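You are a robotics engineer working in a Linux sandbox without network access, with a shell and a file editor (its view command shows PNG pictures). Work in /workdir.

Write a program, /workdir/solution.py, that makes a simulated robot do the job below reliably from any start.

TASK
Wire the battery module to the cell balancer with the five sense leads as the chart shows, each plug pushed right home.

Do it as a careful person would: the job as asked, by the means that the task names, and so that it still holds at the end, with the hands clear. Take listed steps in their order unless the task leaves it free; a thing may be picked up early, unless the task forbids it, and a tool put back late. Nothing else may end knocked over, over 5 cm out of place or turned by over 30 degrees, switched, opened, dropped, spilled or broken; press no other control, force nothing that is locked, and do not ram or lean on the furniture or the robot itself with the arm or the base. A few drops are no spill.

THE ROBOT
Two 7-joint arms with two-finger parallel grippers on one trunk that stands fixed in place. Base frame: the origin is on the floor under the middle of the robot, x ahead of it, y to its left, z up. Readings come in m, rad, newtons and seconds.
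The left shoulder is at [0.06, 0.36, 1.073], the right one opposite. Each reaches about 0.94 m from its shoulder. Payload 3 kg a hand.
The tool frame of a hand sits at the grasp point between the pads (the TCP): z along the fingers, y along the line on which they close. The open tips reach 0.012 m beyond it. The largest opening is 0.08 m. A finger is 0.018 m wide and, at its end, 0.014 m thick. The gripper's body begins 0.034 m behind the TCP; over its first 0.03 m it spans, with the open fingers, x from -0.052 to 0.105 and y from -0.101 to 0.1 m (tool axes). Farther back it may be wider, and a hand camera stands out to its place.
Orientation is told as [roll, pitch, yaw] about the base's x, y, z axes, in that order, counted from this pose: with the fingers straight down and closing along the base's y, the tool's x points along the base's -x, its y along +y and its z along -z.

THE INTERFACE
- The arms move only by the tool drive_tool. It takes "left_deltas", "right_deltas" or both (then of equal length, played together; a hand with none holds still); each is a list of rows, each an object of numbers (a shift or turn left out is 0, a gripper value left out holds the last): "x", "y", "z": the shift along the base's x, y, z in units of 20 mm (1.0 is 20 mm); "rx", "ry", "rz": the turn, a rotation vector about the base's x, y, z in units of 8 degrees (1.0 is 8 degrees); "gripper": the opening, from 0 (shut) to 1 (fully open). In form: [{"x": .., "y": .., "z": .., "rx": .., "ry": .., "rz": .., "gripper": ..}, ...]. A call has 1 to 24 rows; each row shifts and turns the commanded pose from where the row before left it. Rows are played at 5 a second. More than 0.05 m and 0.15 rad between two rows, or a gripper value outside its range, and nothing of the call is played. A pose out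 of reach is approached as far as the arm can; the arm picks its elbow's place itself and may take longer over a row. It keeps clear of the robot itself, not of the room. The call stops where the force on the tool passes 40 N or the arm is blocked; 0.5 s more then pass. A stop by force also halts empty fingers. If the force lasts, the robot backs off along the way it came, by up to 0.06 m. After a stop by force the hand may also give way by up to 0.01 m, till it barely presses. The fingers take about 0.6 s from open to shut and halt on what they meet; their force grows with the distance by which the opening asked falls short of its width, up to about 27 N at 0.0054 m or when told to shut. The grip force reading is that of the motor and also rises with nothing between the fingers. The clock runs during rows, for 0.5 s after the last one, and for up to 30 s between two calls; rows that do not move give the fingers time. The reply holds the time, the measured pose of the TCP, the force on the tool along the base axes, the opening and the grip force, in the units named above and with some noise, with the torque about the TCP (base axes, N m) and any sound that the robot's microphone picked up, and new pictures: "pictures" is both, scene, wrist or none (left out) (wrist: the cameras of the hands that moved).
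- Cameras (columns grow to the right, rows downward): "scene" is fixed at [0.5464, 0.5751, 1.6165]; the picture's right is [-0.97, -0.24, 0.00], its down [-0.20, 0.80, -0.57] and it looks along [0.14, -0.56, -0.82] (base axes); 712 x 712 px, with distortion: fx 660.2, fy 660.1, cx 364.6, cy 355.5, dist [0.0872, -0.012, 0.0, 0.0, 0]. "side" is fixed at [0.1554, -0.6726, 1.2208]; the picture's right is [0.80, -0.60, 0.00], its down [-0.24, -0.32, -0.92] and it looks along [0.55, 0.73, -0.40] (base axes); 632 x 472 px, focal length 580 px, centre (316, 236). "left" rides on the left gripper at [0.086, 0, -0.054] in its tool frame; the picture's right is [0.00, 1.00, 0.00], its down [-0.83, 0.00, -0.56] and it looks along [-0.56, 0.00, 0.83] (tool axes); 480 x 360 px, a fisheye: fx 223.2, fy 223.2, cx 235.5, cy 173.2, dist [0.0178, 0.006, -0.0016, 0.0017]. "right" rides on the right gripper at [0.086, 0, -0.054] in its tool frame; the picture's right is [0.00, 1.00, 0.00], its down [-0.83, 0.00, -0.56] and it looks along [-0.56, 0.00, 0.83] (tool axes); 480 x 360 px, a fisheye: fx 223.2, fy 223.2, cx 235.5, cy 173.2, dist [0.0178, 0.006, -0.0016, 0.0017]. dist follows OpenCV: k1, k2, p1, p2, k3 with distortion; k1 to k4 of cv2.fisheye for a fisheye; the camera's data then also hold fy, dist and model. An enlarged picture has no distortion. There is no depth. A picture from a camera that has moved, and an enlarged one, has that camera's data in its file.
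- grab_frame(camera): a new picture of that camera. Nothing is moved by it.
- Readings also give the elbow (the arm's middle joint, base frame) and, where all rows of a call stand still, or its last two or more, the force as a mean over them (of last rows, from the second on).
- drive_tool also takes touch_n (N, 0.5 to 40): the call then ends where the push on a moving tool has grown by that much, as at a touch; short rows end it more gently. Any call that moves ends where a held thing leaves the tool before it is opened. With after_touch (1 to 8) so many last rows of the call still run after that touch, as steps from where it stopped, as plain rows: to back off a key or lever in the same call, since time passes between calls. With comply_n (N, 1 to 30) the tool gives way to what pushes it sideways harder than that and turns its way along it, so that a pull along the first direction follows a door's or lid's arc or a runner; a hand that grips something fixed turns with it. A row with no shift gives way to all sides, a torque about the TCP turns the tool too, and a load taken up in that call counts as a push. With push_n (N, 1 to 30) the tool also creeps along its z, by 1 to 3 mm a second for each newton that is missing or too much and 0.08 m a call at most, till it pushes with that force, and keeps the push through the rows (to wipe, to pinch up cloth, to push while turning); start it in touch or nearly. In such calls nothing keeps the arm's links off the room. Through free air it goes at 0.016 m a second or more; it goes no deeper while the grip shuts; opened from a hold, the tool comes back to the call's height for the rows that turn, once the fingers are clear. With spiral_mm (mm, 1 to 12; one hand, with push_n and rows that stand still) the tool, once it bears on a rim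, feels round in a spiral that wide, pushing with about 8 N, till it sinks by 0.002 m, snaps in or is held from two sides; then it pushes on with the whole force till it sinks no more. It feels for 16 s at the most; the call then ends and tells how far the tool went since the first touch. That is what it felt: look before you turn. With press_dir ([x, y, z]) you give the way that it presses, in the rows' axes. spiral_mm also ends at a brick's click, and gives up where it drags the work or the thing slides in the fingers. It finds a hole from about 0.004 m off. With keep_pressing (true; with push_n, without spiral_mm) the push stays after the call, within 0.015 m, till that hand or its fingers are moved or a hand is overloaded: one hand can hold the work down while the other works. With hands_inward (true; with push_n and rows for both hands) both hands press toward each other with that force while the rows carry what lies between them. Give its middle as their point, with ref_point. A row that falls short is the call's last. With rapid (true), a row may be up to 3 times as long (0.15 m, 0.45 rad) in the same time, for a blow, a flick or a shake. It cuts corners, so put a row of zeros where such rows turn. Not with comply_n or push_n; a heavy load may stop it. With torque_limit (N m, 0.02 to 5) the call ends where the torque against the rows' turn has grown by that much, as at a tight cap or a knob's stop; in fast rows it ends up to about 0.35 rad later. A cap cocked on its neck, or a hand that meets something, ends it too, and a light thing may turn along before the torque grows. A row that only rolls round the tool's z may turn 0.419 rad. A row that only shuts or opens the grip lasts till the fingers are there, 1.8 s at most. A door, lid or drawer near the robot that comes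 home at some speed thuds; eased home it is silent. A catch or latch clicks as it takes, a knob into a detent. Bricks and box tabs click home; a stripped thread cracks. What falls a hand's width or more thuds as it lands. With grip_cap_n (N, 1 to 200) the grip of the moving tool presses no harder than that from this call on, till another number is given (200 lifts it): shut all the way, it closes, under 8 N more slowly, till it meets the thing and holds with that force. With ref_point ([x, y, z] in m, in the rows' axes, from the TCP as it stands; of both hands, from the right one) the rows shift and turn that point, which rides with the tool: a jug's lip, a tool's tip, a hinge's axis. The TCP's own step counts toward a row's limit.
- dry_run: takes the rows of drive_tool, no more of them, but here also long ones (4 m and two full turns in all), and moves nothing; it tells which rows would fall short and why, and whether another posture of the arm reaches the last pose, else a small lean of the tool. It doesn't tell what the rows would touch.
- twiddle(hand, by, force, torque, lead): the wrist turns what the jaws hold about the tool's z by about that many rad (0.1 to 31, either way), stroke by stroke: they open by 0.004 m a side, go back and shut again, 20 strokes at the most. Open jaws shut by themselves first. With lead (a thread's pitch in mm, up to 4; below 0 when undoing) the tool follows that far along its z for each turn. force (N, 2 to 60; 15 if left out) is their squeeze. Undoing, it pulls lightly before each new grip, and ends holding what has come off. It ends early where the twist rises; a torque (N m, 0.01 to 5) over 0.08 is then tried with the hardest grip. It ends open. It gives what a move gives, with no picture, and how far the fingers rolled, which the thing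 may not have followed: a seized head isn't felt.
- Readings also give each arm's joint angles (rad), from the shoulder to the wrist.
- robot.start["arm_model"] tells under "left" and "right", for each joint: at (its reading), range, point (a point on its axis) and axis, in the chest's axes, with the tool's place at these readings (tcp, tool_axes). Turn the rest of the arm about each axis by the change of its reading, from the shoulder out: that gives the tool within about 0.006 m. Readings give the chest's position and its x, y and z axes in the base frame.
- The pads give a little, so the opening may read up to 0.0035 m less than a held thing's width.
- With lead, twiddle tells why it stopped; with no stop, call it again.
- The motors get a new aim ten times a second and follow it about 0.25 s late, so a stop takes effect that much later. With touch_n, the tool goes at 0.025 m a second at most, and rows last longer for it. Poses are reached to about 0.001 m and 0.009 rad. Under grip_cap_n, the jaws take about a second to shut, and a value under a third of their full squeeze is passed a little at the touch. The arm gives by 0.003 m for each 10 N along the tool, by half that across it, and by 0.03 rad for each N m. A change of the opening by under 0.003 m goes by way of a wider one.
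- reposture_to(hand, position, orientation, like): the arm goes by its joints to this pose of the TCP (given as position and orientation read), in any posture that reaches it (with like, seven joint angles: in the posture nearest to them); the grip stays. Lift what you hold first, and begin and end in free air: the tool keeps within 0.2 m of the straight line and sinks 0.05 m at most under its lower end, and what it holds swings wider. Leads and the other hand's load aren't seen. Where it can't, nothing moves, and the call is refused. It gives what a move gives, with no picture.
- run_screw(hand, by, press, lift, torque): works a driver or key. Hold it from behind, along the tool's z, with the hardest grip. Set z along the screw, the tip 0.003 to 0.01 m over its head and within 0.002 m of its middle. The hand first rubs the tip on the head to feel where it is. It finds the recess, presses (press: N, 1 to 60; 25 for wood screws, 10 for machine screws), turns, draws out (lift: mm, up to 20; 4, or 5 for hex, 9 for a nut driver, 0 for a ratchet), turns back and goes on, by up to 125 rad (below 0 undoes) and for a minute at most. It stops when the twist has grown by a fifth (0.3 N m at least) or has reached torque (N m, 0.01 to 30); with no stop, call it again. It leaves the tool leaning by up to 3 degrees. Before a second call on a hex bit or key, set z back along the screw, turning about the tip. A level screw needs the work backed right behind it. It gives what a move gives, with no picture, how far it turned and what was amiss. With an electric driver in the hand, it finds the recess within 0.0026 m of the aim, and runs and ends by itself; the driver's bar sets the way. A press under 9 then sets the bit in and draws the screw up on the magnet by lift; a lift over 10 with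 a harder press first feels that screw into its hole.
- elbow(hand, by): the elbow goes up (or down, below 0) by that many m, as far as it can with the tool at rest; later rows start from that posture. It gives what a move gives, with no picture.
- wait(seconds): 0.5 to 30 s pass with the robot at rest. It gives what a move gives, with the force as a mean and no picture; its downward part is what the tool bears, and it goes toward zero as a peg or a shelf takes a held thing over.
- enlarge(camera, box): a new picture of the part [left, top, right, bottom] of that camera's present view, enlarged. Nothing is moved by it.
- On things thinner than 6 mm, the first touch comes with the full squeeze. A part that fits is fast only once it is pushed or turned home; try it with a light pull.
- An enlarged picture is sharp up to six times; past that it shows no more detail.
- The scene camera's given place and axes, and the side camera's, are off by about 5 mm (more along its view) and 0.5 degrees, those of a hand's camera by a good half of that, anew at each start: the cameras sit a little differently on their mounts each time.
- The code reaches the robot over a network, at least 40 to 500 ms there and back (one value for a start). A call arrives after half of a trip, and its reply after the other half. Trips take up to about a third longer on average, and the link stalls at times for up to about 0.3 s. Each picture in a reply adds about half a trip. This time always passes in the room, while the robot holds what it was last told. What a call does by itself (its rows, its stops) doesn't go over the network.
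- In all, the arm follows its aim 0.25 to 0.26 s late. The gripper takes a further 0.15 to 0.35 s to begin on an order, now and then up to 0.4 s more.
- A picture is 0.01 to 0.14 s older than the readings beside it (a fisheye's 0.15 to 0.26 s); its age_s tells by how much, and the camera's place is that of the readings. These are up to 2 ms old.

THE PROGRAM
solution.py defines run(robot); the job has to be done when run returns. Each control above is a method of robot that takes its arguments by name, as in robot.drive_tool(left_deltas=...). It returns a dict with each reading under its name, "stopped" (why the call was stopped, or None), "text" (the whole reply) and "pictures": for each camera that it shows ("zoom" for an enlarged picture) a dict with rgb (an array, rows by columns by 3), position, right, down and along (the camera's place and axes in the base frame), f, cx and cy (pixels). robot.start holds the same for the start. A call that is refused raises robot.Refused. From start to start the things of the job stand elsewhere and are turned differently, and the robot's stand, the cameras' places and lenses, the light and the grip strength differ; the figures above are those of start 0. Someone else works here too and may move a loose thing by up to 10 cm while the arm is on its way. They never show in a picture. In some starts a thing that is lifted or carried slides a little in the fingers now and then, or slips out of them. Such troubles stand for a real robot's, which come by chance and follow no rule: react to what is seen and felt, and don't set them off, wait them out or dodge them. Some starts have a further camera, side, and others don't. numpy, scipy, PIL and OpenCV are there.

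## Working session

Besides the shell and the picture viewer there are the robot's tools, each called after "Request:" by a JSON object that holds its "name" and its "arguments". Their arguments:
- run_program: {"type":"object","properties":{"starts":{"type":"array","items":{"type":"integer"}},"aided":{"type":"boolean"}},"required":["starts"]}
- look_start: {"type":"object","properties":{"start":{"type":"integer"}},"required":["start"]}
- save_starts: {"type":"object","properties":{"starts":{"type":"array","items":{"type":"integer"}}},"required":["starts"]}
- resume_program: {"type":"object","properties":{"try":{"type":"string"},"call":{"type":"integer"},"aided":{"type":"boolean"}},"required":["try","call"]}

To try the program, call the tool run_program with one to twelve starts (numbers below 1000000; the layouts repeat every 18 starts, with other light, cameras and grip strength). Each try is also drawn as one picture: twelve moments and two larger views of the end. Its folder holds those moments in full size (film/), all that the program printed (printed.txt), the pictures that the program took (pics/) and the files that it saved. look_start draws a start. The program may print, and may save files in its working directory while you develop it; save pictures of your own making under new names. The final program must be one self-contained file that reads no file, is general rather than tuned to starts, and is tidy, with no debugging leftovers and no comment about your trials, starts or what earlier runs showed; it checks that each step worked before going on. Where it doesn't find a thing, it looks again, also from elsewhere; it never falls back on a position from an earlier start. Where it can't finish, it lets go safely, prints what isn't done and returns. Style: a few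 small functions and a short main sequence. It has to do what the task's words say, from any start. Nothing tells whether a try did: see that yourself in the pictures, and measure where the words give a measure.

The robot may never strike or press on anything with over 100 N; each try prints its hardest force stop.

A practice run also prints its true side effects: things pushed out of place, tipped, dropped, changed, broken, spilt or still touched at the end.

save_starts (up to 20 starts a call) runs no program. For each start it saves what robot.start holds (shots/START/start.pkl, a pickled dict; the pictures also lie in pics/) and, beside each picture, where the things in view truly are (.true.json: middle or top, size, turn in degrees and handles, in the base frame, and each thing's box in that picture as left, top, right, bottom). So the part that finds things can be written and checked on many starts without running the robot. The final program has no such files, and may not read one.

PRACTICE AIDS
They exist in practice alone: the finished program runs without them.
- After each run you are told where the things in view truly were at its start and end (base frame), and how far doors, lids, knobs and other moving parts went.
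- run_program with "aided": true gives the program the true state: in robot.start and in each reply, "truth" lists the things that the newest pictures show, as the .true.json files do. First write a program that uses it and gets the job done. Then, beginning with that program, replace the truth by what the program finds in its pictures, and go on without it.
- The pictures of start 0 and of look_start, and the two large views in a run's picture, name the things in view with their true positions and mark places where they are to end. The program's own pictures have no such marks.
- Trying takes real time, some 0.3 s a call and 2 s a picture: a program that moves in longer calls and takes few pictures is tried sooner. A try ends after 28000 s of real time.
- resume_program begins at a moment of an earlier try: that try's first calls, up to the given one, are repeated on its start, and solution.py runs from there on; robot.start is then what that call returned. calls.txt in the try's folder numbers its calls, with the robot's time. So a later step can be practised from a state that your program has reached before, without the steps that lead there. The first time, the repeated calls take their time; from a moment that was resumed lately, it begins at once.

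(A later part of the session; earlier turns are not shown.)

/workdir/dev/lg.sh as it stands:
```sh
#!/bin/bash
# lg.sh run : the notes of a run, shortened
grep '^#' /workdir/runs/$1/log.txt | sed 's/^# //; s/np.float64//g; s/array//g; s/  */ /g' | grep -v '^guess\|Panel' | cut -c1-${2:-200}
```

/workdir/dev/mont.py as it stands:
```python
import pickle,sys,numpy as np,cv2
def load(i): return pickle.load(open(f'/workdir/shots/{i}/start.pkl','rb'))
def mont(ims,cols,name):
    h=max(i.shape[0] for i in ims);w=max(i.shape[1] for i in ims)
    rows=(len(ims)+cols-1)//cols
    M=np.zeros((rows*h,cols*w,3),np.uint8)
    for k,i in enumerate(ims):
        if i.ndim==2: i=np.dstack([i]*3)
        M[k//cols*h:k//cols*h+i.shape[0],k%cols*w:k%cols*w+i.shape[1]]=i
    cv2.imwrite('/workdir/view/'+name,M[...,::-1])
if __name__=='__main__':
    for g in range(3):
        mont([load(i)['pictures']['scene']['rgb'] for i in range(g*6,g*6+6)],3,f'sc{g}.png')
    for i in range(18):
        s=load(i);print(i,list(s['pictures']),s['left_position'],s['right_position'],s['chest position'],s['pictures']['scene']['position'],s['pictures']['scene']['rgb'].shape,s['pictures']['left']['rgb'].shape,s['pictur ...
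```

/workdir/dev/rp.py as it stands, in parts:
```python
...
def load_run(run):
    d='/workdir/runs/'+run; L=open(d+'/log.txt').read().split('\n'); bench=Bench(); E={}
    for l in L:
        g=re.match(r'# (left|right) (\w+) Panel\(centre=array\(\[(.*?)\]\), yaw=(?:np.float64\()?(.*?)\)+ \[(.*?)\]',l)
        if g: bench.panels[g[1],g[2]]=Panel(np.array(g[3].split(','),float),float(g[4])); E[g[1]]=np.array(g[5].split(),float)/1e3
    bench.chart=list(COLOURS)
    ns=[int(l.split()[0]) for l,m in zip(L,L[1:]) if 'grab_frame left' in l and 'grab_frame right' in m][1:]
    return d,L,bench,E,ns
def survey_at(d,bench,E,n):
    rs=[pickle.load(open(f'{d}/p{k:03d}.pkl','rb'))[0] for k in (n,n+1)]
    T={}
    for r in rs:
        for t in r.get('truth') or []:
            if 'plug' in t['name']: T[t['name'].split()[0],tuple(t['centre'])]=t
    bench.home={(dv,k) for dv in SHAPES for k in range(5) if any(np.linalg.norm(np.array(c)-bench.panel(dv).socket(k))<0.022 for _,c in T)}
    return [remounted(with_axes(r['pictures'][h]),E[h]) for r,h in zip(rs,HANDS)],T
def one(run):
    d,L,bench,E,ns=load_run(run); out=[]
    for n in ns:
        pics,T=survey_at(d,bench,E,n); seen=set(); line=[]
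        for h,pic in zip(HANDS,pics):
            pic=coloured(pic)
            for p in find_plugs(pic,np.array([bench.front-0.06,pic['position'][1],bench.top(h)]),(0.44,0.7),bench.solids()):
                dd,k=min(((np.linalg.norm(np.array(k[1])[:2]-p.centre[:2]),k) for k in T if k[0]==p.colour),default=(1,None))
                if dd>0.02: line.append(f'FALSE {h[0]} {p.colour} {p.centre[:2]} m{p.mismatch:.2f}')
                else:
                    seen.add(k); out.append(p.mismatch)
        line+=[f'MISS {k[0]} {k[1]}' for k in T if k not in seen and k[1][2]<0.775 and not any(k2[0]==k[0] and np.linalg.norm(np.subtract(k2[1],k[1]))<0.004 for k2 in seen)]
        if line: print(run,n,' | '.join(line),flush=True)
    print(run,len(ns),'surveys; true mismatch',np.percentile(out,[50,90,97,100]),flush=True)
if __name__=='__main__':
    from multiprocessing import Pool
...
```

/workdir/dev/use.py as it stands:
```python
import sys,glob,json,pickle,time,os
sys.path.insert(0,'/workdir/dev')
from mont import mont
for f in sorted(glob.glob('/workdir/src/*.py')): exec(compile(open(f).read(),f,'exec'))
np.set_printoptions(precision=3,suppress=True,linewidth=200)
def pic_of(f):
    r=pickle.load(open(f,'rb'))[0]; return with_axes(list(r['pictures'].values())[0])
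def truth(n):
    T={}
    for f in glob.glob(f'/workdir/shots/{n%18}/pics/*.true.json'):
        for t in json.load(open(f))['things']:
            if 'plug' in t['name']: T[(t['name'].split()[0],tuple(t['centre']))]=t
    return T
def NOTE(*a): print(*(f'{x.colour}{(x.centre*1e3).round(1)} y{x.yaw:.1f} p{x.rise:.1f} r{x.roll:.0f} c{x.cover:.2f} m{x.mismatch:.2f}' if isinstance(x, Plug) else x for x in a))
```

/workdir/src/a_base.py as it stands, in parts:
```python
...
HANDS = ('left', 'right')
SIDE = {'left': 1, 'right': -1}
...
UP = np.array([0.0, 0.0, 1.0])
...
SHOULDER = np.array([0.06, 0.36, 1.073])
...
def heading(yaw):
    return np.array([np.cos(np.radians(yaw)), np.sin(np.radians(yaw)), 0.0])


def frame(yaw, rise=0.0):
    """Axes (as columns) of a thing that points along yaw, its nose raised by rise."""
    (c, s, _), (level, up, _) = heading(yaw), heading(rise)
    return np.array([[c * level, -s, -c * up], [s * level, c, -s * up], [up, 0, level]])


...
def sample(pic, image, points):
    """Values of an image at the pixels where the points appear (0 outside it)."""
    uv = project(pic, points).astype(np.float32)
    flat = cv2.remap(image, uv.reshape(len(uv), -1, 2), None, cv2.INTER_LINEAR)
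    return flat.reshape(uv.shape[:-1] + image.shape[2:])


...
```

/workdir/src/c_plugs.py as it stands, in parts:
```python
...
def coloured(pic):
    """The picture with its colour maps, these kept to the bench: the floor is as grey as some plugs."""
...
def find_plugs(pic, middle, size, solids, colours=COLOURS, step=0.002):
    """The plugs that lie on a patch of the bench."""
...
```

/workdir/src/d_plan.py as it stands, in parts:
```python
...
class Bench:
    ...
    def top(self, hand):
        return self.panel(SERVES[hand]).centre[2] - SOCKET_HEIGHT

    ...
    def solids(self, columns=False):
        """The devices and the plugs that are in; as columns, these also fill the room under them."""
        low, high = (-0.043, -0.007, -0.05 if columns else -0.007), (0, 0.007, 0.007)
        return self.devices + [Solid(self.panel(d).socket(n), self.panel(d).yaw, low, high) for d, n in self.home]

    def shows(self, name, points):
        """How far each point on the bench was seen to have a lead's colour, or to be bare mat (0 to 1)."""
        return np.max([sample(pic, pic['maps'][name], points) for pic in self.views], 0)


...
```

```bash
cd /workdir && for r in $(ls runs | grep '^014' ); do echo "== $r"; dev/lg.sh $r 260 | grep 'STEP\|TROUBLE' | sed 's/STEP //; s/TROUBLE/!!/' | tr -d "'" | tr '\n' ';' | cut -c1-1500; echo; done
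```

```text
== 014_start72
(module, 4) shift left (28, -42, 0.004);(balancer, 2) shift right (-28, -42, 0.011);(balancer, 0) shift right (52, 18, -0.004);(module, 2) shift left (0, -42, 0.004);(module, 4) plug_in left (0, 18.0, -0.005);(module, 3) plug_in left (0, 18.0, -0.005);(module, 2) plug_in left (0, 18.0, -0.005);(module, 1) plug_in left (0, 18.0, -0.005);(module, 0) plug_in left (0, 18.0, -0.005);(balancer, 2) plug_in right (0, 18.0, -0.005);(balancer, 0) plug_in right (0, 18.0, -0.005);(balancer, 3) plug_in right (15, 18.0, -0.005);(balancer, 1) plug_in right (0, 18.0, -0.005);(balancer, 4) plug_in right (0, 18.0, -0.005);

== 014_start74
(module, 4) shift left (28, -32, 0.004);(balancer, 4) shift right (0, -20, 0.004);(balancer, 2) shift left (118, 18, 0.004);(balancer, 1) shift left (-15, 0, 0.011);(balancer, 2) shift left (180, 18, 0.004);(module, 2) shift left (0, -32, 0.004);(module, 4) plug_in left (0, 18.0, -0.005);(balancer, 2) plug_in right (0, 18.0, -0.005);(module, 2) shift left (-62, 18, -0.004);(module, 0) shift left (-62, 18, -0.004);!! the plug is not in the fingers as it should be;(balancer, 0) haul left (0, 0, 0.004);(module, 2) plug_in left (0, 18.0, -0.005);(balancer, 4) plug_in right (0, 18.0, -0.005);!! the plug is no longer where it was;(module, 3) haul left (0, 18.0, -0.005);(balancer, 0) plug_in left (0, 18.0, -0.005);(balancer, 4) plug_in right (0, 18.0, -0.005);(module, 0) plug_in left (0, 18.0, -0.005);(module, 1) plug_in left (0, 18.0, -0.005);(module, 3) plug_in left (0, 18.0, -0.005);

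== 014_start75
(module, 0) shift left (0, 0, 0.004);(module, 4) shift left (-52, 18, -0.004);(balancer, 2) haul right (0, -32, 0.004);(module, 4) plug_in left (0, 18.0, -0.005);(module, 2) plug_in left (0, 18.0, -0.005);(balancer, 3) shift right (0, 0, 0.004);!! something lies under the fingers;(module, 3) plug_in left (0, 18.0, -0.005);(module, 0) plug_in left (0, 18.0, -0.005);(module, 1) plug_in left (0, 18.0, -0.005);(balancer, 2) plug_in right (0, 18.0, -0.005);(balancer, 1) plug_in right (0, 18.0, -0.005);(balancer, 0) plug_in right (0, 18.0, -0.005);(balancer, 4) plug_in right (0, 18.0, -0.005);(balancer, 3) plug_in right (0, 18.0, -0.005);

== 014_start76
(module, 4) shift left (232, 18, 0.004);(module, 4) shift left (180, 18, 0.004);(balancer, 2) shift right (118, 18, 0.004);(balancer, 2) shift right (180, 18, 0.004);(module, 2) shift left (232, 18, 0.004);(balancer, 3) haul right (0, 18.0, -0.005);(balancer, 1) shift right (52, 18, -0.004);(balancer, 1) shift right (52, 18, -0.004);(module, 3) plug_in left (0, 18.0, -0.005);(module, 2) shift left (208, 18, 0.011);(module, 0) haul left (-15, 18.0, -0.005);(balancer, 0) shift left (0, 0, 0.011);!! a lead lies over the plug;(module, 4) plug_in left (0, 18.0, -0.005);(module, 0) haul left (0, 18.0, -0.005);(balancer, 0) shift left (15, 18.0, -0.005);(balancer, 0) shift left (0, 18.0, -0.005);(module, 1) plug_in left (0, 18.0, -0.005);(module, 2) plug_in left (0, 18.0, -0.005);(balancer, 0) shift left (0, 18.0, -0.005);(balancer, 2) plug_in right (28, 18.0, -0.005);(module, 0) plug_in left (0, 18.0, -0.005);(balancer, 3) plug_in right (0, 18.0, -0.005);(balancer, 1) plug_in right (15, 18.0, -0.005);(balancer, 4) plug_in right (0, 18.0, -0.005);(balancer, 0) plug_in right (0, 18.0, -0.005);!! the right hand did not reach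 its place (None);(balancer, 0) plug_in right (15, 18.0, -0.005);!! the right hand did not reach its place (None);(balancer, 0) plug_in right (0, 18.0, -0.005);!! the right hand did not reach its place (None);

== 014_start77
(module, 4) shift left (15, -42, 0.004);(balancer, 2) shift right (62, 26, -0.004);(module, 2) shift left (0, -32, 0.004);(module, 0) haul left (0, 18.0, -0.005);(module, 3) plug_in left (0, 18.0, -0.005);(balancer, 0) plug_in right (0, 18.0, -0.005);(balancer, 1) plug_in right (0, 18.0, -0.005);(balancer, 2) plug_in right (0, 18.0, -0.005);(module, 4) plug_in left (0, 18.0, -0.005);(balancer, 4) plug_in right (0, 18.0, -0.005);(module, 2) plug_in left (0, 18.0, -0.005);(balancer, 3) plug_in right (0, 18.0, -0.005);(module, 1) plug_in left (0, 18.0, -0.005);(module, 0) plug_in left (0, 18.0, -0.005);

== 014_start78
(module, 4) shift left (-52, 18, -0.004);(module, 2) shift left (0, -20, 0.004);(balancer, 2) shift right (62, 18, -0.004);(balancer, 0) haul right (0, 18.0, -0.005);(balancer, 0) shift right (0, 18.0, -0.005);(balancer, 0) shift right (0, 18.0, -0.005);(balancer, 0) shift right (0, 18.0, -0.005);(balancer, 0) shift right (0, 18.0, -0.005);(balancer, 0) shift right (0, 18.0, -0.005);(balancer, 0) shift right (0, 18.0, -0.005);(balancer, 0) shift right (0, 18.0, -0.005);(balancer, 0) shift right (0, 18.0, -0.005);(balancer, 0) shift right (0, 18.0, -0.005);(balancer, 0) shift right (0, 18.0, -0.005);(balancer, 0) shift right (0, 18.0, -0.005);(balancer, 0) shift right (0, 18.0, -0.005);(balancer, 0) shift right (0, 18.0, -0.005);(balancer, 0) shift right (0, 18.0, -0.005);(balancer, 0) shift right (0, 18.0, -0.005);(balancer, 0) shift right (0, 18.0, -0.005);(balancer, 0) shift right (0, 18.0, -0.005);(balancer, 0) shift right (0, 18.0, -0.005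);(balancer, 0) shift right (0, 18.0, -0.005);(balancer, 0) shift right (0, 18.0, -0.005);(balancer, 0) shift right (0, 18.0, -0.005);(balancer, 0) shift right (0, 18.0, -0.005);(balancer, 0) shift right (0, 18.0, -0.005);(balancer, 0) shift right (0, 18.0, -0.005);(balancer, 0) shift right (0, 18.0, -0.005);(balancer, 0) shift right (0, 18.0, -0.005);

== 014_start80
(balancer, 4) shift right (0, -32, 0.004);(module, 4) shift left (28, -42, 0.004);(module, 0) shift left (0, 0, 0.004);(balancer, 2) haul right (-28, -42, 0.004);(module, 4) plug_in left (0, 18.0, -0.005);(module, 2) plug_in left (15, 18.0, -0.005);(balancer, 4) shift right (52, 18, -0.004);(module, 3) plug_in left (0, 18.0, -0.005);(module, 1) plug_in left (0, 18.0, -0.005);(module, 0) plug_in left (0, 18.0, -0.005);(balancer, 0) plug_in left (0, 18.0, -0.005);(balancer, 2) plug_in right (0, 18.0, -0.005);(balancer, 3) plug_in right (0, 18.0, -0.005);(balancer, 1) plug_in left (0, 18.0, -0.005);(balancer, 4) plug_in right (0, 18.0, -0.005);

== 014_start81
(module, 4) shift left (15, -42, 0.004);(module, 2) shift left (0, 0, 0.004);(balancer, 2) shift right (52, 18, -0.004);!! the plug is not in the fingers as it should be;(balancer, 2) shift right (52, 18, -0.004);(module, 4) plug_in left (0, 18.0, -0.005);(module, 3) plug_in left (0, 18.0, -0.005);(balancer, 0) plug_in right (0, 18.0, -0.005);(module, 2) plug_in left (0, 18.0, -0.005);(module, 0) plug_in left (0, 18.0, -0.005);(module, 1) plug_in left (0, 18.0, -0.005);(balancer, 4) plug_in right (0, 18.0, -0.005);(balancer, 1) plug_in right (0, 18.0, -0.005);(balancer, 3) plug_in right (0, 18.0, -0.005);(balancer, 2) plug_in right (0, 18.0, -0.005);

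== 014_start82
(balancer, 2) shift right (118, 18, 0.004);(balancer, 2) shift right (180, 18, 0.004);(balancer, 2) haul right (15, 18.0, -0.005);(module, 4) shift left (242, 18, 0.004);(module, 4) shift left (180, 18, 0.004);(module, 2) shift left (-52, 18, -0.004);(module, 4) plug_in left (0, 18.0, -0.005);(module, 2) shift left (28, -32, 0.004);(module, 3) plug_in left (0, 18.0, -0.005);(module, 2) plug_in left (28, 18.0, -0.005);(balancer, 2) shift right (0, 0, 0.011);(module, 0) plug_in left (0, 18.0, -0.005);(module, 1) plug_in left (0, 18.0, -0.005);(balancer, 2) plug_in right (0, 18.0, -0.005);(balancer, 0) shift right (-15, -42, 0.004);!! a lead lies over the plug;(balancer, 0) shift right (-15, -42, 0.004);(balancer, 1) plug_in right (0, 18.0, -0.005);(balancer, 3) plug_in right (0, 18.0, -0.005);(balancer, 0) shift right (-15, -42, 0.004);(balancer, 4) plug_in right (0, 18.0, -0.005);(balancer, 0) plug_in right (0, 18.0, -0.005);

== 014_start83
(module, 4) shift left (15, -20, 0.004);(balancer, 2) haul right (0, 0, 0.004);(balancer, 0) plug_in right (0, 18.0, -0.005);(balancer, 3) plug_in right (0, 18.0, -0.005);(balancer, 1) plug_in right (0, 18.0, -0.005);(balancer, 4) plug_in right (0, 18.0, -0.005);(module, 3) plug_in left (0, 18.0, -0.005);(module, 2) plug_in left (0, 18.0, -0.005);(module, 4) plug_in left (0, 18.0, -0.005);(module, 1) plug_in left (0, 18.0, -0.005);(module, 0) plug_in left (0, 18.0, -0.005);(balancer, 2) plug_in right (0, 18.0, -0.005);
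```

```bash
cd /workdir/dev && cat > t23.py <<'EOF'
"""per step: how far did the plugs of other leads move (from the 'ends' notes)"""
import re,sys,glob,numpy as np
from collections import defaultdict
S=defaultdict(list)
for run in sys.argv[1:]:
    L=[l[2:].strip() for l in open(f'/workdir/runs/{run}/log.txt') if l.startswith(('# ends','# STEP'))]
    prev=None;step=None
    for l in L:
        if l.startswith('STEP'): step=re.match(r"STEP \('(\w)\w+', (\d)\) (\w+) (\w+) (.*)",l).groups(); continue
        cur={m[0]:(float(m[1]),float(m[2]),float(m[3]),m[4]) for m in re.findall(r'(\w\d)\((-?\d+),(-?\d+),(-?\d+)\)(\S*)',l)}
        if prev and step:
            mv={k:(np.hypot(cur[k][0]-v[0],cur[k][1]-v[1]) if k in cur else 999,v,cur.get(k)) for k,v in prev.items() if k[1]!=step[1]}
            big={k:v for k,v in mv.items() if v[0]>15}
            worse=[k for k,v in big.items() if v[2] is None or (v[2][3][:1] in 'cX' and v[1][3][:1] not in 'cX')]
            S[step[2]].append((len(big),len(worse)))
            if worse: print(run[4:],step[0]+step[1],step[2],step[4],'->',*(f'{k}:{big[k][1][:3]}>{big[k][2]}' for k in worse))
        prev=cur
for k,v in S.items(): v=np.array(v); print(k,len(v),'moved others',(v[:,0]>0).mean().round(2),'made worse',(v[:,1]>0).mean().round(2))
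EOF
python3 t23.py $(ls ../runs | grep '^01[34]' | grep -v 78) | tr -d "'" | sed 's/\.0//g'
```

```text
start58 b4 shift (0, 18, -005) (True,) -> m0:(4, 178, 85)>(11, 8, 81, X)
start58 m4 plug_in (-15, 18, -005) () -> m3:(116, -4, 55)>None
start58 m3 plug_in (0, 18, -005) () -> m0:(121, 224, 83)>None
start58 b1 plug_in (0, 18, -005) () -> b2:(106, -25, -46)>(86, -41, -84, X)
start61 b2 shift (-28, -42, 011) (True,) -> m3:(154, 87, 87)>None
start74 m3 haul (0, 18, -005) -> b1:(181, -97, -87)>None
start76 b3 haul (0, 18, -005) -> b2:(119, -108, -120)>(111, -43, -62, c)
start76 b1 shift (52, 18, -004) -> b0:(11, 310, 87)>None
start76 m3 plug_in (0, 18, -005) -> m2:(173, 42, 95)>(134, 21, 157, c)
start82 m4 plug_in (0, 18, -005) -> m2:(118, -38, 40)>(101, -18, 73, c)
shift 74 moved others 0.24 made worse 04
plug_in 145 moved others 0.14 made worse 03
haul 10 moved others 0.4 made worse 0.2
```

```bash
cd /workdir && dev/lg.sh 014_start74 330 | grep 'STEP\|TROUBLE\|^ends\|^haul' | tr -d "'" | cut -c1-260
```

```text
ends m0(147,98,85)0 b0(107,-137,-83)0 m1(92,181,81)0 b1(178,-49,-107)0 m2(3,207,84)c b2(60,-28,-95)c m3(176,163,91)0 b3(171,-75,-94)0 m4(65,190,86)c b4(85,-50,-90)-28
STEP (module, 4) shift left (28, -32, 0.004)
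ends m0(147,97,86)0 b0(107,-137,-84)0 m1(92,180,80)0 b1(178,-49,-107)0 m2(3,207,83)c b2(60,-28,-94)c m3(176,162,91)0 b3(170,-75,-94)0 m4(124,178,91)0 b4(85,-47,-91)c
STEP (balancer, 4) shift right (0, -20, 0.004)
ends m0(147,98,87)0 b0(107,-136,-86)0 m1(92,180,80)0 b1(178,-49,-107)0 m2(3,207,84)c b2(60,-28,-95)c m3(176,162,91)0 b3(170,-75,-94)0 m4(122,155,91)0 b4(128,-84,-90)0
STEP (balancer, 2) shift left (118, 18, 0.004)
ends m0(147,98,87)0 b0(107,-137,-85)0 m1(92,180,80)0 b1(178,-49,-107)c m2(8,174,88)c b2(133,-10,-158)c m3(176,162,91)0 b3(170,-75,-93)0 m4(123,155,92)0 b4(129,-84,-89)0
STEP (balancer, 1) shift left (-15, 0, 0.011)
ends m0(147,97,87)0 b0(107,-137,-85)0 m1(99,126,80)0 b1(180,-100,-85)0 m2(8,174,87)c b2(133,-10,-159)c m3(176,162,91)0 b3(169,-75,-97)0 m4(122,155,92)0 b4(129,-85,-89)0
STEP (balancer, 2) shift left (180, 18, 0.004)
ends m0(147,98,86)0 b0(107,-137,-85)0 m1(99,126,80)0 b1(180,-100,-85)0 m2(8,175,86)c b2(150,11,-90)0 m3(176,162,91)0 b3(169,-75,-96)0 m4(122,155,92)0 b4(129,-85,-89)0
STEP (module, 2) shift left (0, -32, 0.004)
ends m0(148,98,89)0 b0(107,-137,-85)0 m1(99,126,80)0 b1(180,-101,-84)0 m2(164,244,92)0 b2(150,8,-92)0 m3(178,163,91)0/0.04 b3(169,-75,-96)0 m4(122,155,92)0 b4(129,-85,-89)0
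STEP (module, 4) plug_in left (0, 18.0, -0.005)
ends m0(148,98,87)0 b0(107,-136,-85)0 m1(99,126,80)0 b1(180,-101,-84)0 m2(164,244,90)0 b2(149,8,-93)0 m3(178,163,92)0/0.04 b3(169,-75,-96)0 b4(129,-83,-92)0
STEP (balancer, 2) plug_in right (0, 18.0, -0.005)
ends m0(148,97,86)c b0(107,-137,-85)c m1(99,126,80)0 b1(180,-101,-84)0 m2(170,168,90)c m3(178,163,93)0/0.05 b3(169,-75,-96)0 b4(128,-53,-89)0
STEP (module, 2) shift left (-62, 18, -0.004)
ends m0(112,87,57)c b0(107,-137,-85)c m1(94,126,75)X b1(180,-101,-84)0 m2(119,84,20)0 m3(176,162,91)0 b3(169,-75,-96)0 b4(128,-53,-89)0
STEP (module, 0) shift left (-62, 18, -0.004)
TROUBLE the plug is not in the fingers as it should be
ends m0(111,92,56)X b0(107,-137,-86)c m1(93,126,75)X b1(180,-101,-84)0 m2(119,84,21)0 m3(176,162,91)0 b3(169,-75,-96)0 b4(128,-54,-89)0
STEP (balancer, 0) haul left (0, 0, 0.004)
haul [([ 0.5119, 0.3848, 1.2058, -70. , 0. ]), ([ 0.5119, 0.3198, 1.2058, -70. , 0. ])] [0.6309 0.5048 0.7472]
ends m0(166,-37,85)0 b0(147,-271,-91)0 m1(93,117,68)-15 b1(180,-97,-87)0 m2(131,88,57)0 m3(176,162,90)0 b3(169,-75,-96)0 b4(151,75,-70)0
STEP (module, 2) plug_in left (0, 18.0, -0.005)
ends m0(167,-38,78)0 b0(147,-271,-91)0 m1(93,120,64)0 b1(180,-97,-86)0 m3(176,162,90)0 b3(169,-75,-95)0 b4(151,75,-70)0
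STEP (balancer, 4) plug_in right (0, 18.0, -0.005)
TROUBLE the plug is no longer where it was
ends m0(166,-38,77)0 b0(147,-271,-91)0 m1(92,120,64)0 b1(181,-97,-87)0 m3(176,162,90)0 b3(169,-75,-96)X b4(151,75,-71)0
STEP (module, 3) haul left (0, 18.0, -0.005)
haul [([ 0.4538, 0.1212, 1.2058, 70. , 0. ]), ([ 0.4538, 0.1862, 1.2058, 70. , 0. ])] [0.5728 0.0012 0.7468]
ends m0(166,-40,84)0 b0(148,-270,-88)0 m1(108,83,63)0 m3(199,215,17)0 b4(160,76,-47)0
STEP (balancer, 0) plug_in left (0, 18.0, -0.005)
ends m0(166,-38,84)0 m1(108,83,63)0 m3(199,215,17)0 b4(160,77,-46)0
STEP (balancer, 4) plug_in right (0, 18.0, -0.005)
ends m0(166,-37,76)0 m1(109,81,61)0 m3(199,215,17)0
STEP (module, 0) plug_in left (0, 18.0, -0.005)
ends m1(130,-29,28)0 m3(199,214,17)0
STEP (module, 1) plug_in left (0, 18.0, -0.005)
ends m3(199,215,17)0
STEP (module, 3) plug_in left (0, 18.0, -0.005)
ends
```

```bash
cd /workdir/dev && cat > t24.py <<'EOF'
from use import *
import re,ast
R=[]
for f in glob.glob('/workdir/runs/01[0-9]*/log.txt'):
    for l in open(f):
        g=re.match(r'\d+ [\d.]+ drive (\w) \d+ (\[.*?\]) (\[.*?\]) F .* q (\[.*?\])',l)
        if g:
            h='left' if g[1]=='l' else 'right'; p=np.array(eval(g[2])); o=eval(g[3]); q=eval(g[4])
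            yaw,_,pitch=Rotation.from_euler('xyz',o,degrees=True).as_euler('ZXY',degrees=True)
            w=p-0.21*(frame(yaw,-pitch)@-UP)-SHOULDER*[1,SIDE[h],1]
            b=np.degrees(np.arctan2(w[1],w[0]))
            R.append((SIDE[h],SIDE[h]*(yaw-b),-pitch,SIDE[h]*b,*q))
R=np.array(R); print(len(R))
for lo in range(-170,180,15):
    m=(R[:,1]>=lo)&(R[:,1]<lo+15)
    for nm,t in (('tilt>5',R[:,2]>5),('tilt<5',R[:,2]<=5)):
        if (m&t).sum(): print(lo,nm,(m&t).sum(),np.percentile(R[m&t,10],[0,50,100]),end='   ')
    print()
print(np.unique(R[R[:,10]>=1.95].round(1)[:,:11],axis=0)[::3][:50])
EOF
python3 t24.py
```

```text
5408


-140 tilt>5 4 [-2.5 -2.5 -2.5]   
-125 tilt>5 4 [-2.3 -2.3 -2.3]   
-110 tilt>5 26 [-2.2 -1.7 -1.3]   -110 tilt<5 1 [-1.7 -1.7 -1.7]   
-95 tilt>5 24 [-1.9 -1.8 -1.3]   -95 tilt<5 7 [-1.7 -1.7 -1.4]   
-80 tilt>5 53 [-1.8 -1.6 -0.9]   -80 tilt<5 16 [-1.2  -1.05 -0.8 ]   
-65 tilt>5 34 [-1.9 -1.3 -0.6]   -65 tilt<5 16 [-1.2 -1.  -0.8]   
-50 tilt>5 73 [-1.8 -0.9 -0.1]   -50 tilt<5 39 [-1.1 -0.7 -0.5]   
-35 tilt>5 46 [-1.1 -0.8 -0.1]   -35 tilt<5 2 [-0.8 -0.6 -0.4]   
-20 tilt>5 194 [-0.9 -0.3  0.3]   -20 tilt<5 37 [-0.7 -0.3  0.1]   
-5 tilt>5 513 [-0.3  0.1  0.8]   -5 tilt<5 111 [-0.2  0.   0.5]   
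10 tilt>5 582 [-0.4  0.3  1.2]   10 tilt<5 86 [0.1 0.2 0.5]   
25 tilt>5 619 [-0.3  0.5  1.2]   25 tilt<5 97 [-0.1  0.4  0.7]   
40 tilt>5 137 [0.4 0.9 1.2]   40 tilt<5 30 [0.3 0.6 0.9]   
55 tilt>5 209 [0.6 1.2 2. ]   55 tilt<5 107 [0.5 0.7 1.3]   
70 tilt>5 345 [0.8 1.5 2. ]   70 tilt<5 157 [0.5 0.9 1.6]   
85 tilt>5 279 [1.  1.7 2.1]   85 tilt<5 202 [0.6 1.2 1.8]   
100 tilt>5 698 [1.4 1.8 2.1]   100 tilt<5 150 [0.7 1.6 2. ]   
115 tilt>5 270 [1.6 1.9 2.1]   115 tilt<5 122 [0.8 1.7 2.1]   
130 tilt>5 85 [1.7 2.  2.1]   130 tilt<5 6 [1.2 1.3 1.5]   
145 tilt>5 19 [1.8 2.1 2.1]   145 tilt<5 8 [0.9 1.3 1.5]   


[[ -1.  102.7  10.  -13.8   0.3   0.1  -0.1   2.5  -0.3   0.6   2. ]
 [ -1.  104.1   9.6 -20.    0.3   0.2  -0.    2.5  -0.3   0.6   2. ]
 [ -1.  104.3  18.1 -15.4   0.5   0.4  -0.3   2.3  -0.4   0.6   2.1]
 [ -1.  106.3  18.  -21.6   0.8   0.6  -0.4   2.2  -0.2   0.5   2. ]
 [ -1.  108.4  18.2 -22.9   0.8   0.6  -0.5   2.   -0.1   0.7   2. ]
 [ -1.  110.1  17.8 -25.    0.6   0.9  -0.3   1.4  -0.1   1.    2. ]
 [ -1.  111.   17.8 -19.6   0.6   0.7  -0.3   1.7  -0.1   0.9   2. ]
 [ -1.  111.8  18.  -24.2   0.7   0.7  -0.4   1.7  -0.1   0.9   2. ]
 [ -1.  112.   18.  -25.2   0.6   1.   -0.3   1.3  -0.1   0.9   2. ]
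 [ -1.  113.8   9.9 -19.1   0.6   0.4  -0.3   2.1  -0.1   0.7   2. ]
 [ -1.  114.3  10.3 -15.8   0.5   0.4  -0.3   2.2  -0.1   0.7   2.1]
 [ -1.  116.1  -0.3 -46.2   1.    0.6  -0.3   1.    0.2   1.6   2. ]
 [ -1.  116.2  17.9 -30.7   0.9   1.   -0.5   1.6   0.2   0.8   2. ]
 [ -1.  117.2  10.3 -31.2   0.9   0.5  -0.4   1.9   0.    0.8   2. ]
 [ -1.  117.9  10.1 -16.8   0.9   0.2  -0.7   2.4  -0.    0.6   2.1]
 [ -1.  118.2  19.1 -22.8   0.8   1.   -0.5   1.4   0.2   1.    2. ]
 [ -1.  118.9  19.  -23.5   0.8   1.   -0.5   1.4   0.2   1.1   2. ]
 [ -1.  119.1  -0.2 -28.9   0.8   0.4  -0.3   2.    0.2   0.8   2. ]
 [ -1.  119.3  17.1 -34.    1.    1.   -0.5   1.6   0.2   0.9   2. ]
 [ -1.  119.8  10.1 -27.3   1.1   0.3  -0.7   2.4   0.    0.6   2.1]
 [ -1.  120.5   9.6 -32.3   1.    0.4  -0.5   2.2   0.    0.7   2.1]
 [ -1.  121.6   9.7 -22.5   1.    0.4  -0.6   2.2   0.1   0.7   2.1]
 [ -1.  121.9  10.1 -31.7   1.1   0.3  -0.6   2.3   0.1   0.7   2.1]
 [ -1.  122.3  17.7 -37.5   1.    1.   -0.5   1.3   0.1   1.1   2.1]
 [ -1.  122.9  20.3 -38.9   1.    1.1  -0.5   1.2   0.2   1.2   2.1]
 [ -1.  123.4   0.2 -29.4   0.8   0.7  -0.3   1.8   0.3   0.8   2. ]
 [ -1.  124.8  -0.  -34.9   0.9   0.9  -0.5   1.2   0.4   1.2   2. ]
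 [ -1.  125.   18.  -34.8   1.2   0.8  -0.6   1.8   0.2   0.9   2. ]
 [ -1.  125.1   0.1 -34.9   0.9   0.9  -0.5   1.2   0.4   1.2   2. ]
 [ -1.  125.2  18.3 -34.7   1.2   0.9  -0.8   1.8   0.4   0.9   2. ]
 [ -1.  125.4  18.  -32.8   1.    0.9  -0.6   1.5   0.3   1.1   2. ]
 [ -1.  126.   19.3 -35.    1.3   1.   -0.8   1.7   0.4   0.9   2. ]
 [ -1.  126.3  10.2 -34.    1.1   0.6  -0.5   1.9   0.2   0.9   2.1]
 [ -1.  126.5  19.3 -36.5   1.2   1.   -0.7   1.6   0.5   0.9   2. ]
 [ -1.  126.6  19.8 -36.6   1.2   1.   -0.7   1.6   0.5   0.9   2. ]
 [ -1.  126.8  18.9 -33.1   1.1   1.   -0.7   1.5   0.4   1.    2. ]
 [ -1.  126.9  18.3 -36.4   1.3   0.9  -0.8   1.7   0.4   1.    2. ]
 [ -1.  127.2  20.6 -33.2   1.    1.1  -0.7   1.4   0.3   1.1   2.1]
 [ -1.  127.5  28.8 -31.1   1.2   1.1  -0.8   1.6   0.4   1.1   2. ]
 [ -1.  128.   10.4 -37.6   1.3   0.6  -0.7   2.    0.3   0.8   2. ]
 [ -1.  128.2  28.8 -31.9   1.2   1.1  -0.9   1.6   0.4   1.2   2. ]
 [ -1.  128.9  17.6 -38.2   1.1   1.1  -0.6   1.2   0.4   1.1   2.1]
 [ -1.  129.6   9.9 -39.5   1.2   0.7  -0.6   1.7   0.3   1.    2.1]
 [ -1.  131.9  17.9 -38.    1.4   0.9  -0.9   1.7   0.5   1.1   2. ]
 [ -1.  132.6  18.1 -36.4   1.4   0.9  -0.9   1.8   0.5   1.    2. ]
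 [ -1.  133.1  38.  -32.4   1.5   1.1  -1.    2.    0.5   1.    2. ]
 [ -1.  133.4   9.7 -39.7   1.4   0.6  -0.8   2.    0.4   0.9   2.1]
 [ -1.  134.1   9.9 -38.3   1.5   0.6  -0.8   2.1   0.4   0.8   2.1]
 [ -1.  136.   18.7 -42.1   1.3   1.4  -1.    1.    0.8   1.4   2.1]
 [ -1.  136.1  18.8 -42.3   1.3   1.4  -1.1   1.1   0.8   1.4   2.1]]
```

```bash
cd /workdir/dev && cat > t25.py <<'EOF'
"""top views of first surveys with traced leads"""
from rp import *
NOTE=lambda *a:None
def trace(bench,plug):
    at,yaw=plug.at([-0.024,0,0]),plug.yaw; at[2]=bench.top('left')+0.002
    turns=np.arange(-24,25,3); out=[]
    for _ in range(24):
        rays=np.array([at-np.outer(np.linspace(0.004,0.03,14),heading(yaw+t)) for t in turns])
        sc=bench.shows(plug.colour,rays).mean(1); k=np.argmax(sc-abs(turns)/150)
        yaw+=turns[k]; at=at-0.012*heading(yaw); out.append((at,yaw,sc[k]))
    return out
def topview(bench,pics):
    xs=bench.front+0.04-np.arange(0,0.3,0.001); ys=bench.middle+0.52-np.arange(0,1.0,0.001)
    grid=np.stack(np.meshgrid(xs,ys,[bench.top('left')+0.002],indexing='ij'),-1)[:,:,0]
    a,b=[sample(p,p['rgb'],grid) for p in pics]
    im=np.where((grid[...,1:2]>bench.middle),a,b)
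    return np.ascontiguousarray(im),lambda p:(int((ys[0]-p[1])*1000),int((xs[0]-p[0])*1000))
if __name__=='__main__':
  ims=[]
  for run in sys.argv[1:]:
    d,L,bench,E,ns=load_run(run); pics,T=survey_at(d,bench,E,ns[0]); bench.views=[coloured(p) for p in pics]
    im,px=topview(bench,pics); cv2.putText(im,str(int(run.split('start')[1])%18),(5,20),0,0.7,(255,255,0),2)
    for h,pic in zip(HANDS,bench.views):
        for p in find_plugs(pic,np.array([bench.front-0.06,pic['position'][1],bench.top(h)]),(0.44,0.7),bench.solids()):
            if bench.front-p.centre[0]<0.07:
                for at,yaw,sc in trace(bench,p): cv2.circle(im,px(at),2,(255,0,255) if sc>0.45 else (0,255,255),-1)
    ims.append(im)
  mont(ims,2,'a.png')
EOF
python3 t25.py 014_start72 014_start74 014_start75 014_start76 014_start77 014_start78 014_start80 014_start81 014_start82 013_start67
```

```text
(no output)
```

View /workdir/view/a.png

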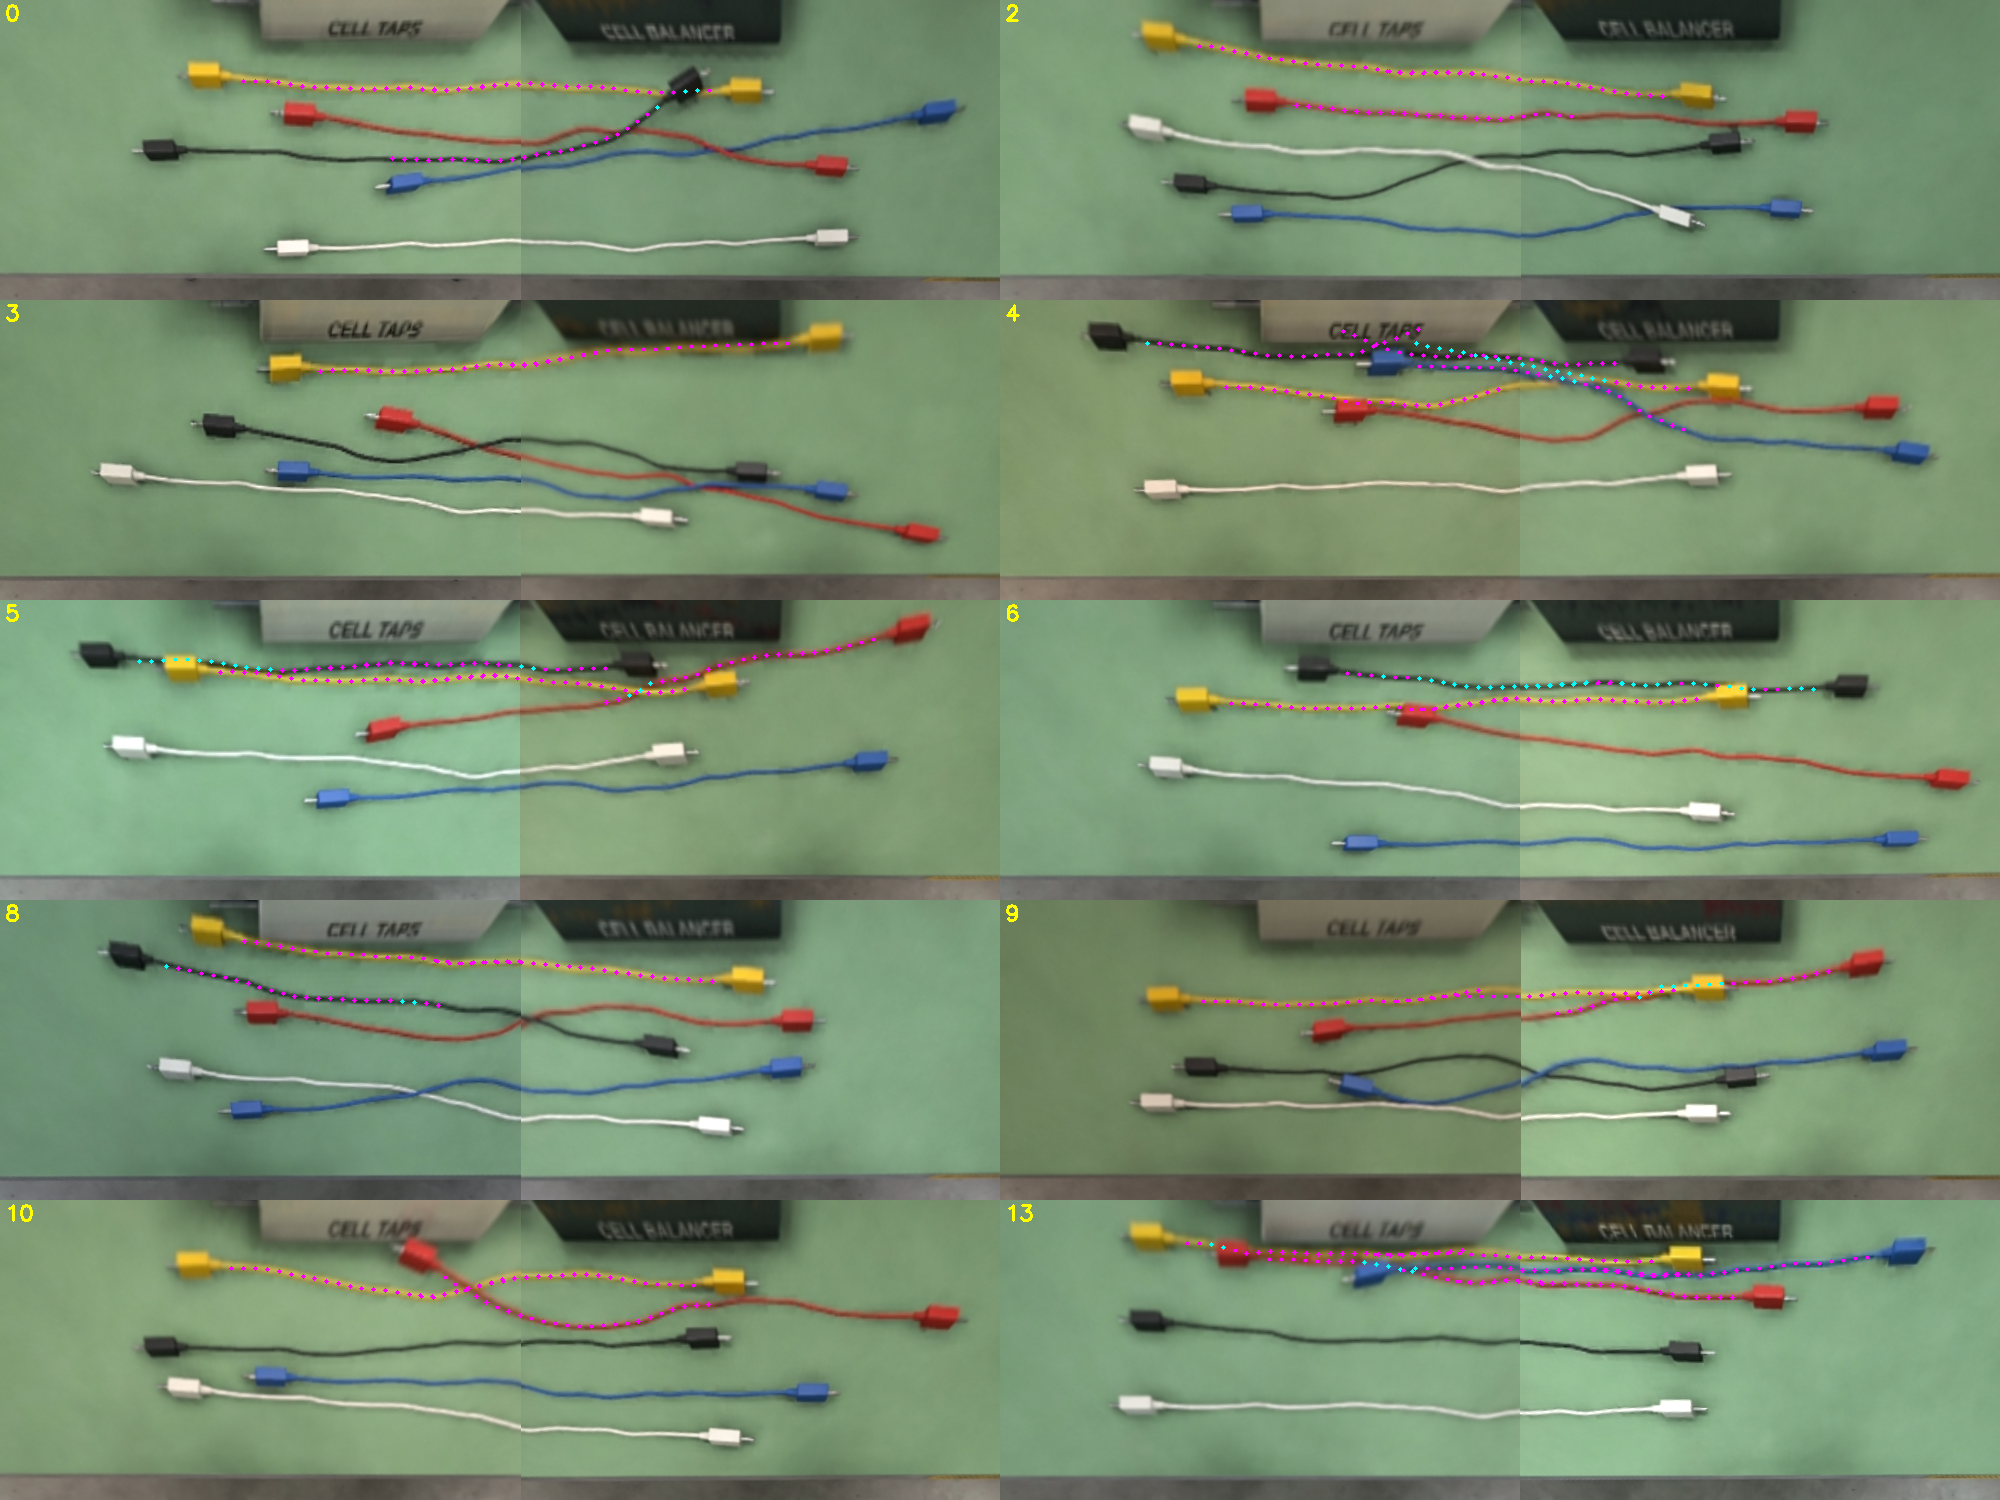

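```bash
cd /workdir/dev && cat > t26.py <<'EOF'
"""plug_in of a first end: what happened to its mate and to the others"""
import re,sys,glob,numpy as np
R=[]
for run in sys.argv[1:]:
    L=[l[2:].strip() for l in open(f'/workdir/runs/{run}/log.txt') if l.startswith(('# ends','# STEP'))]
    prev=None;step=None
    for l in L:
        if l.startswith('STEP'): step=re.match(r"STEP \('(\w)\w+', (\d)\) (\w+) (\w+) (.*)",l).groups(); continue
        cur={m[0]:(float(m[1]),float(m[2]),float(m[3]),m[4]) for m in re.findall(r'(\w\d)\((-?\d+),(-?\d+),(-?\d+)\)(\S*)',l)}
        if prev and step and step[2]=='plug_in':
            me=step[0]+step[1]; mt=('b' if step[0]=='m' else 'm')+step[1]
            if me not in cur:
                bad=lambda k: k not in cur or (cur[k][3][:1] in 'cX' and prev[k][3][:1] not in 'cX') or ('/' in cur[k][3] and '/' not in prev[k][3])
                out=prev[me][1]*(1 if step[0]=='m' else -1)
                mv=np.hypot(cur[mt][0]-prev[mt][0],cur[mt][1]-prev[mt][1]) if mt in cur else -1
                R.append((mt in prev,out,mv,mt in prev and bad(mt),sum(bad(k) for k in prev if k[1]!=step[1]),sum(k[1]!=step[1] for k in prev)))
        prev=cur
R=np.array(R,float)
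for first in (1,0):
  for lo,hi in ((-300,30),(30,100),(100,180),(180,500)):
    m=(R[:,0]==first)&(R[:,1]>=lo)&(R[:,1]<hi)
    if m.any(): print('first' if first else 'second',lo,hi,'n',m.sum(),'mate moved',np.median(R[m,2]).round(),'mate worse',R[m,3].sum(),'others worse',R[m,4].sum(),'of',R[m,5].sum())
EOF
python3 t26.py $(ls ../runs | grep '^01[234]' | grep -v 78)
```

```text
first -300 30 n 14 mate moved 73.0 mate worse 3.0 others worse 10.0 of 89.0
first 30 100 n 23 mate moved 4.0 mate worse 0.0 others worse 3.0 of 138.0
first 100 180 n 30 mate moved 1.0 mate worse 1.0 others worse 3.0 of 183.0
first 180 500 n 14 mate moved 2.0 mate worse 0.0 others worse 0.0 of 66.0
second -300 30 n 10 mate moved -1.0 mate worse 0.0 others worse 1.0 of 15.0
second 30 100 n 29 mate moved -1.0 mate worse 0.0 others worse 2.0 of 80.0
second 100 180 n 35 mate moved -1.0 mate worse 0.0 others worse 4.0 of 81.0
second 180 500 n 1 mate moved -1.0 mate worse 0.0 others worse 0.0 of 0.0
```

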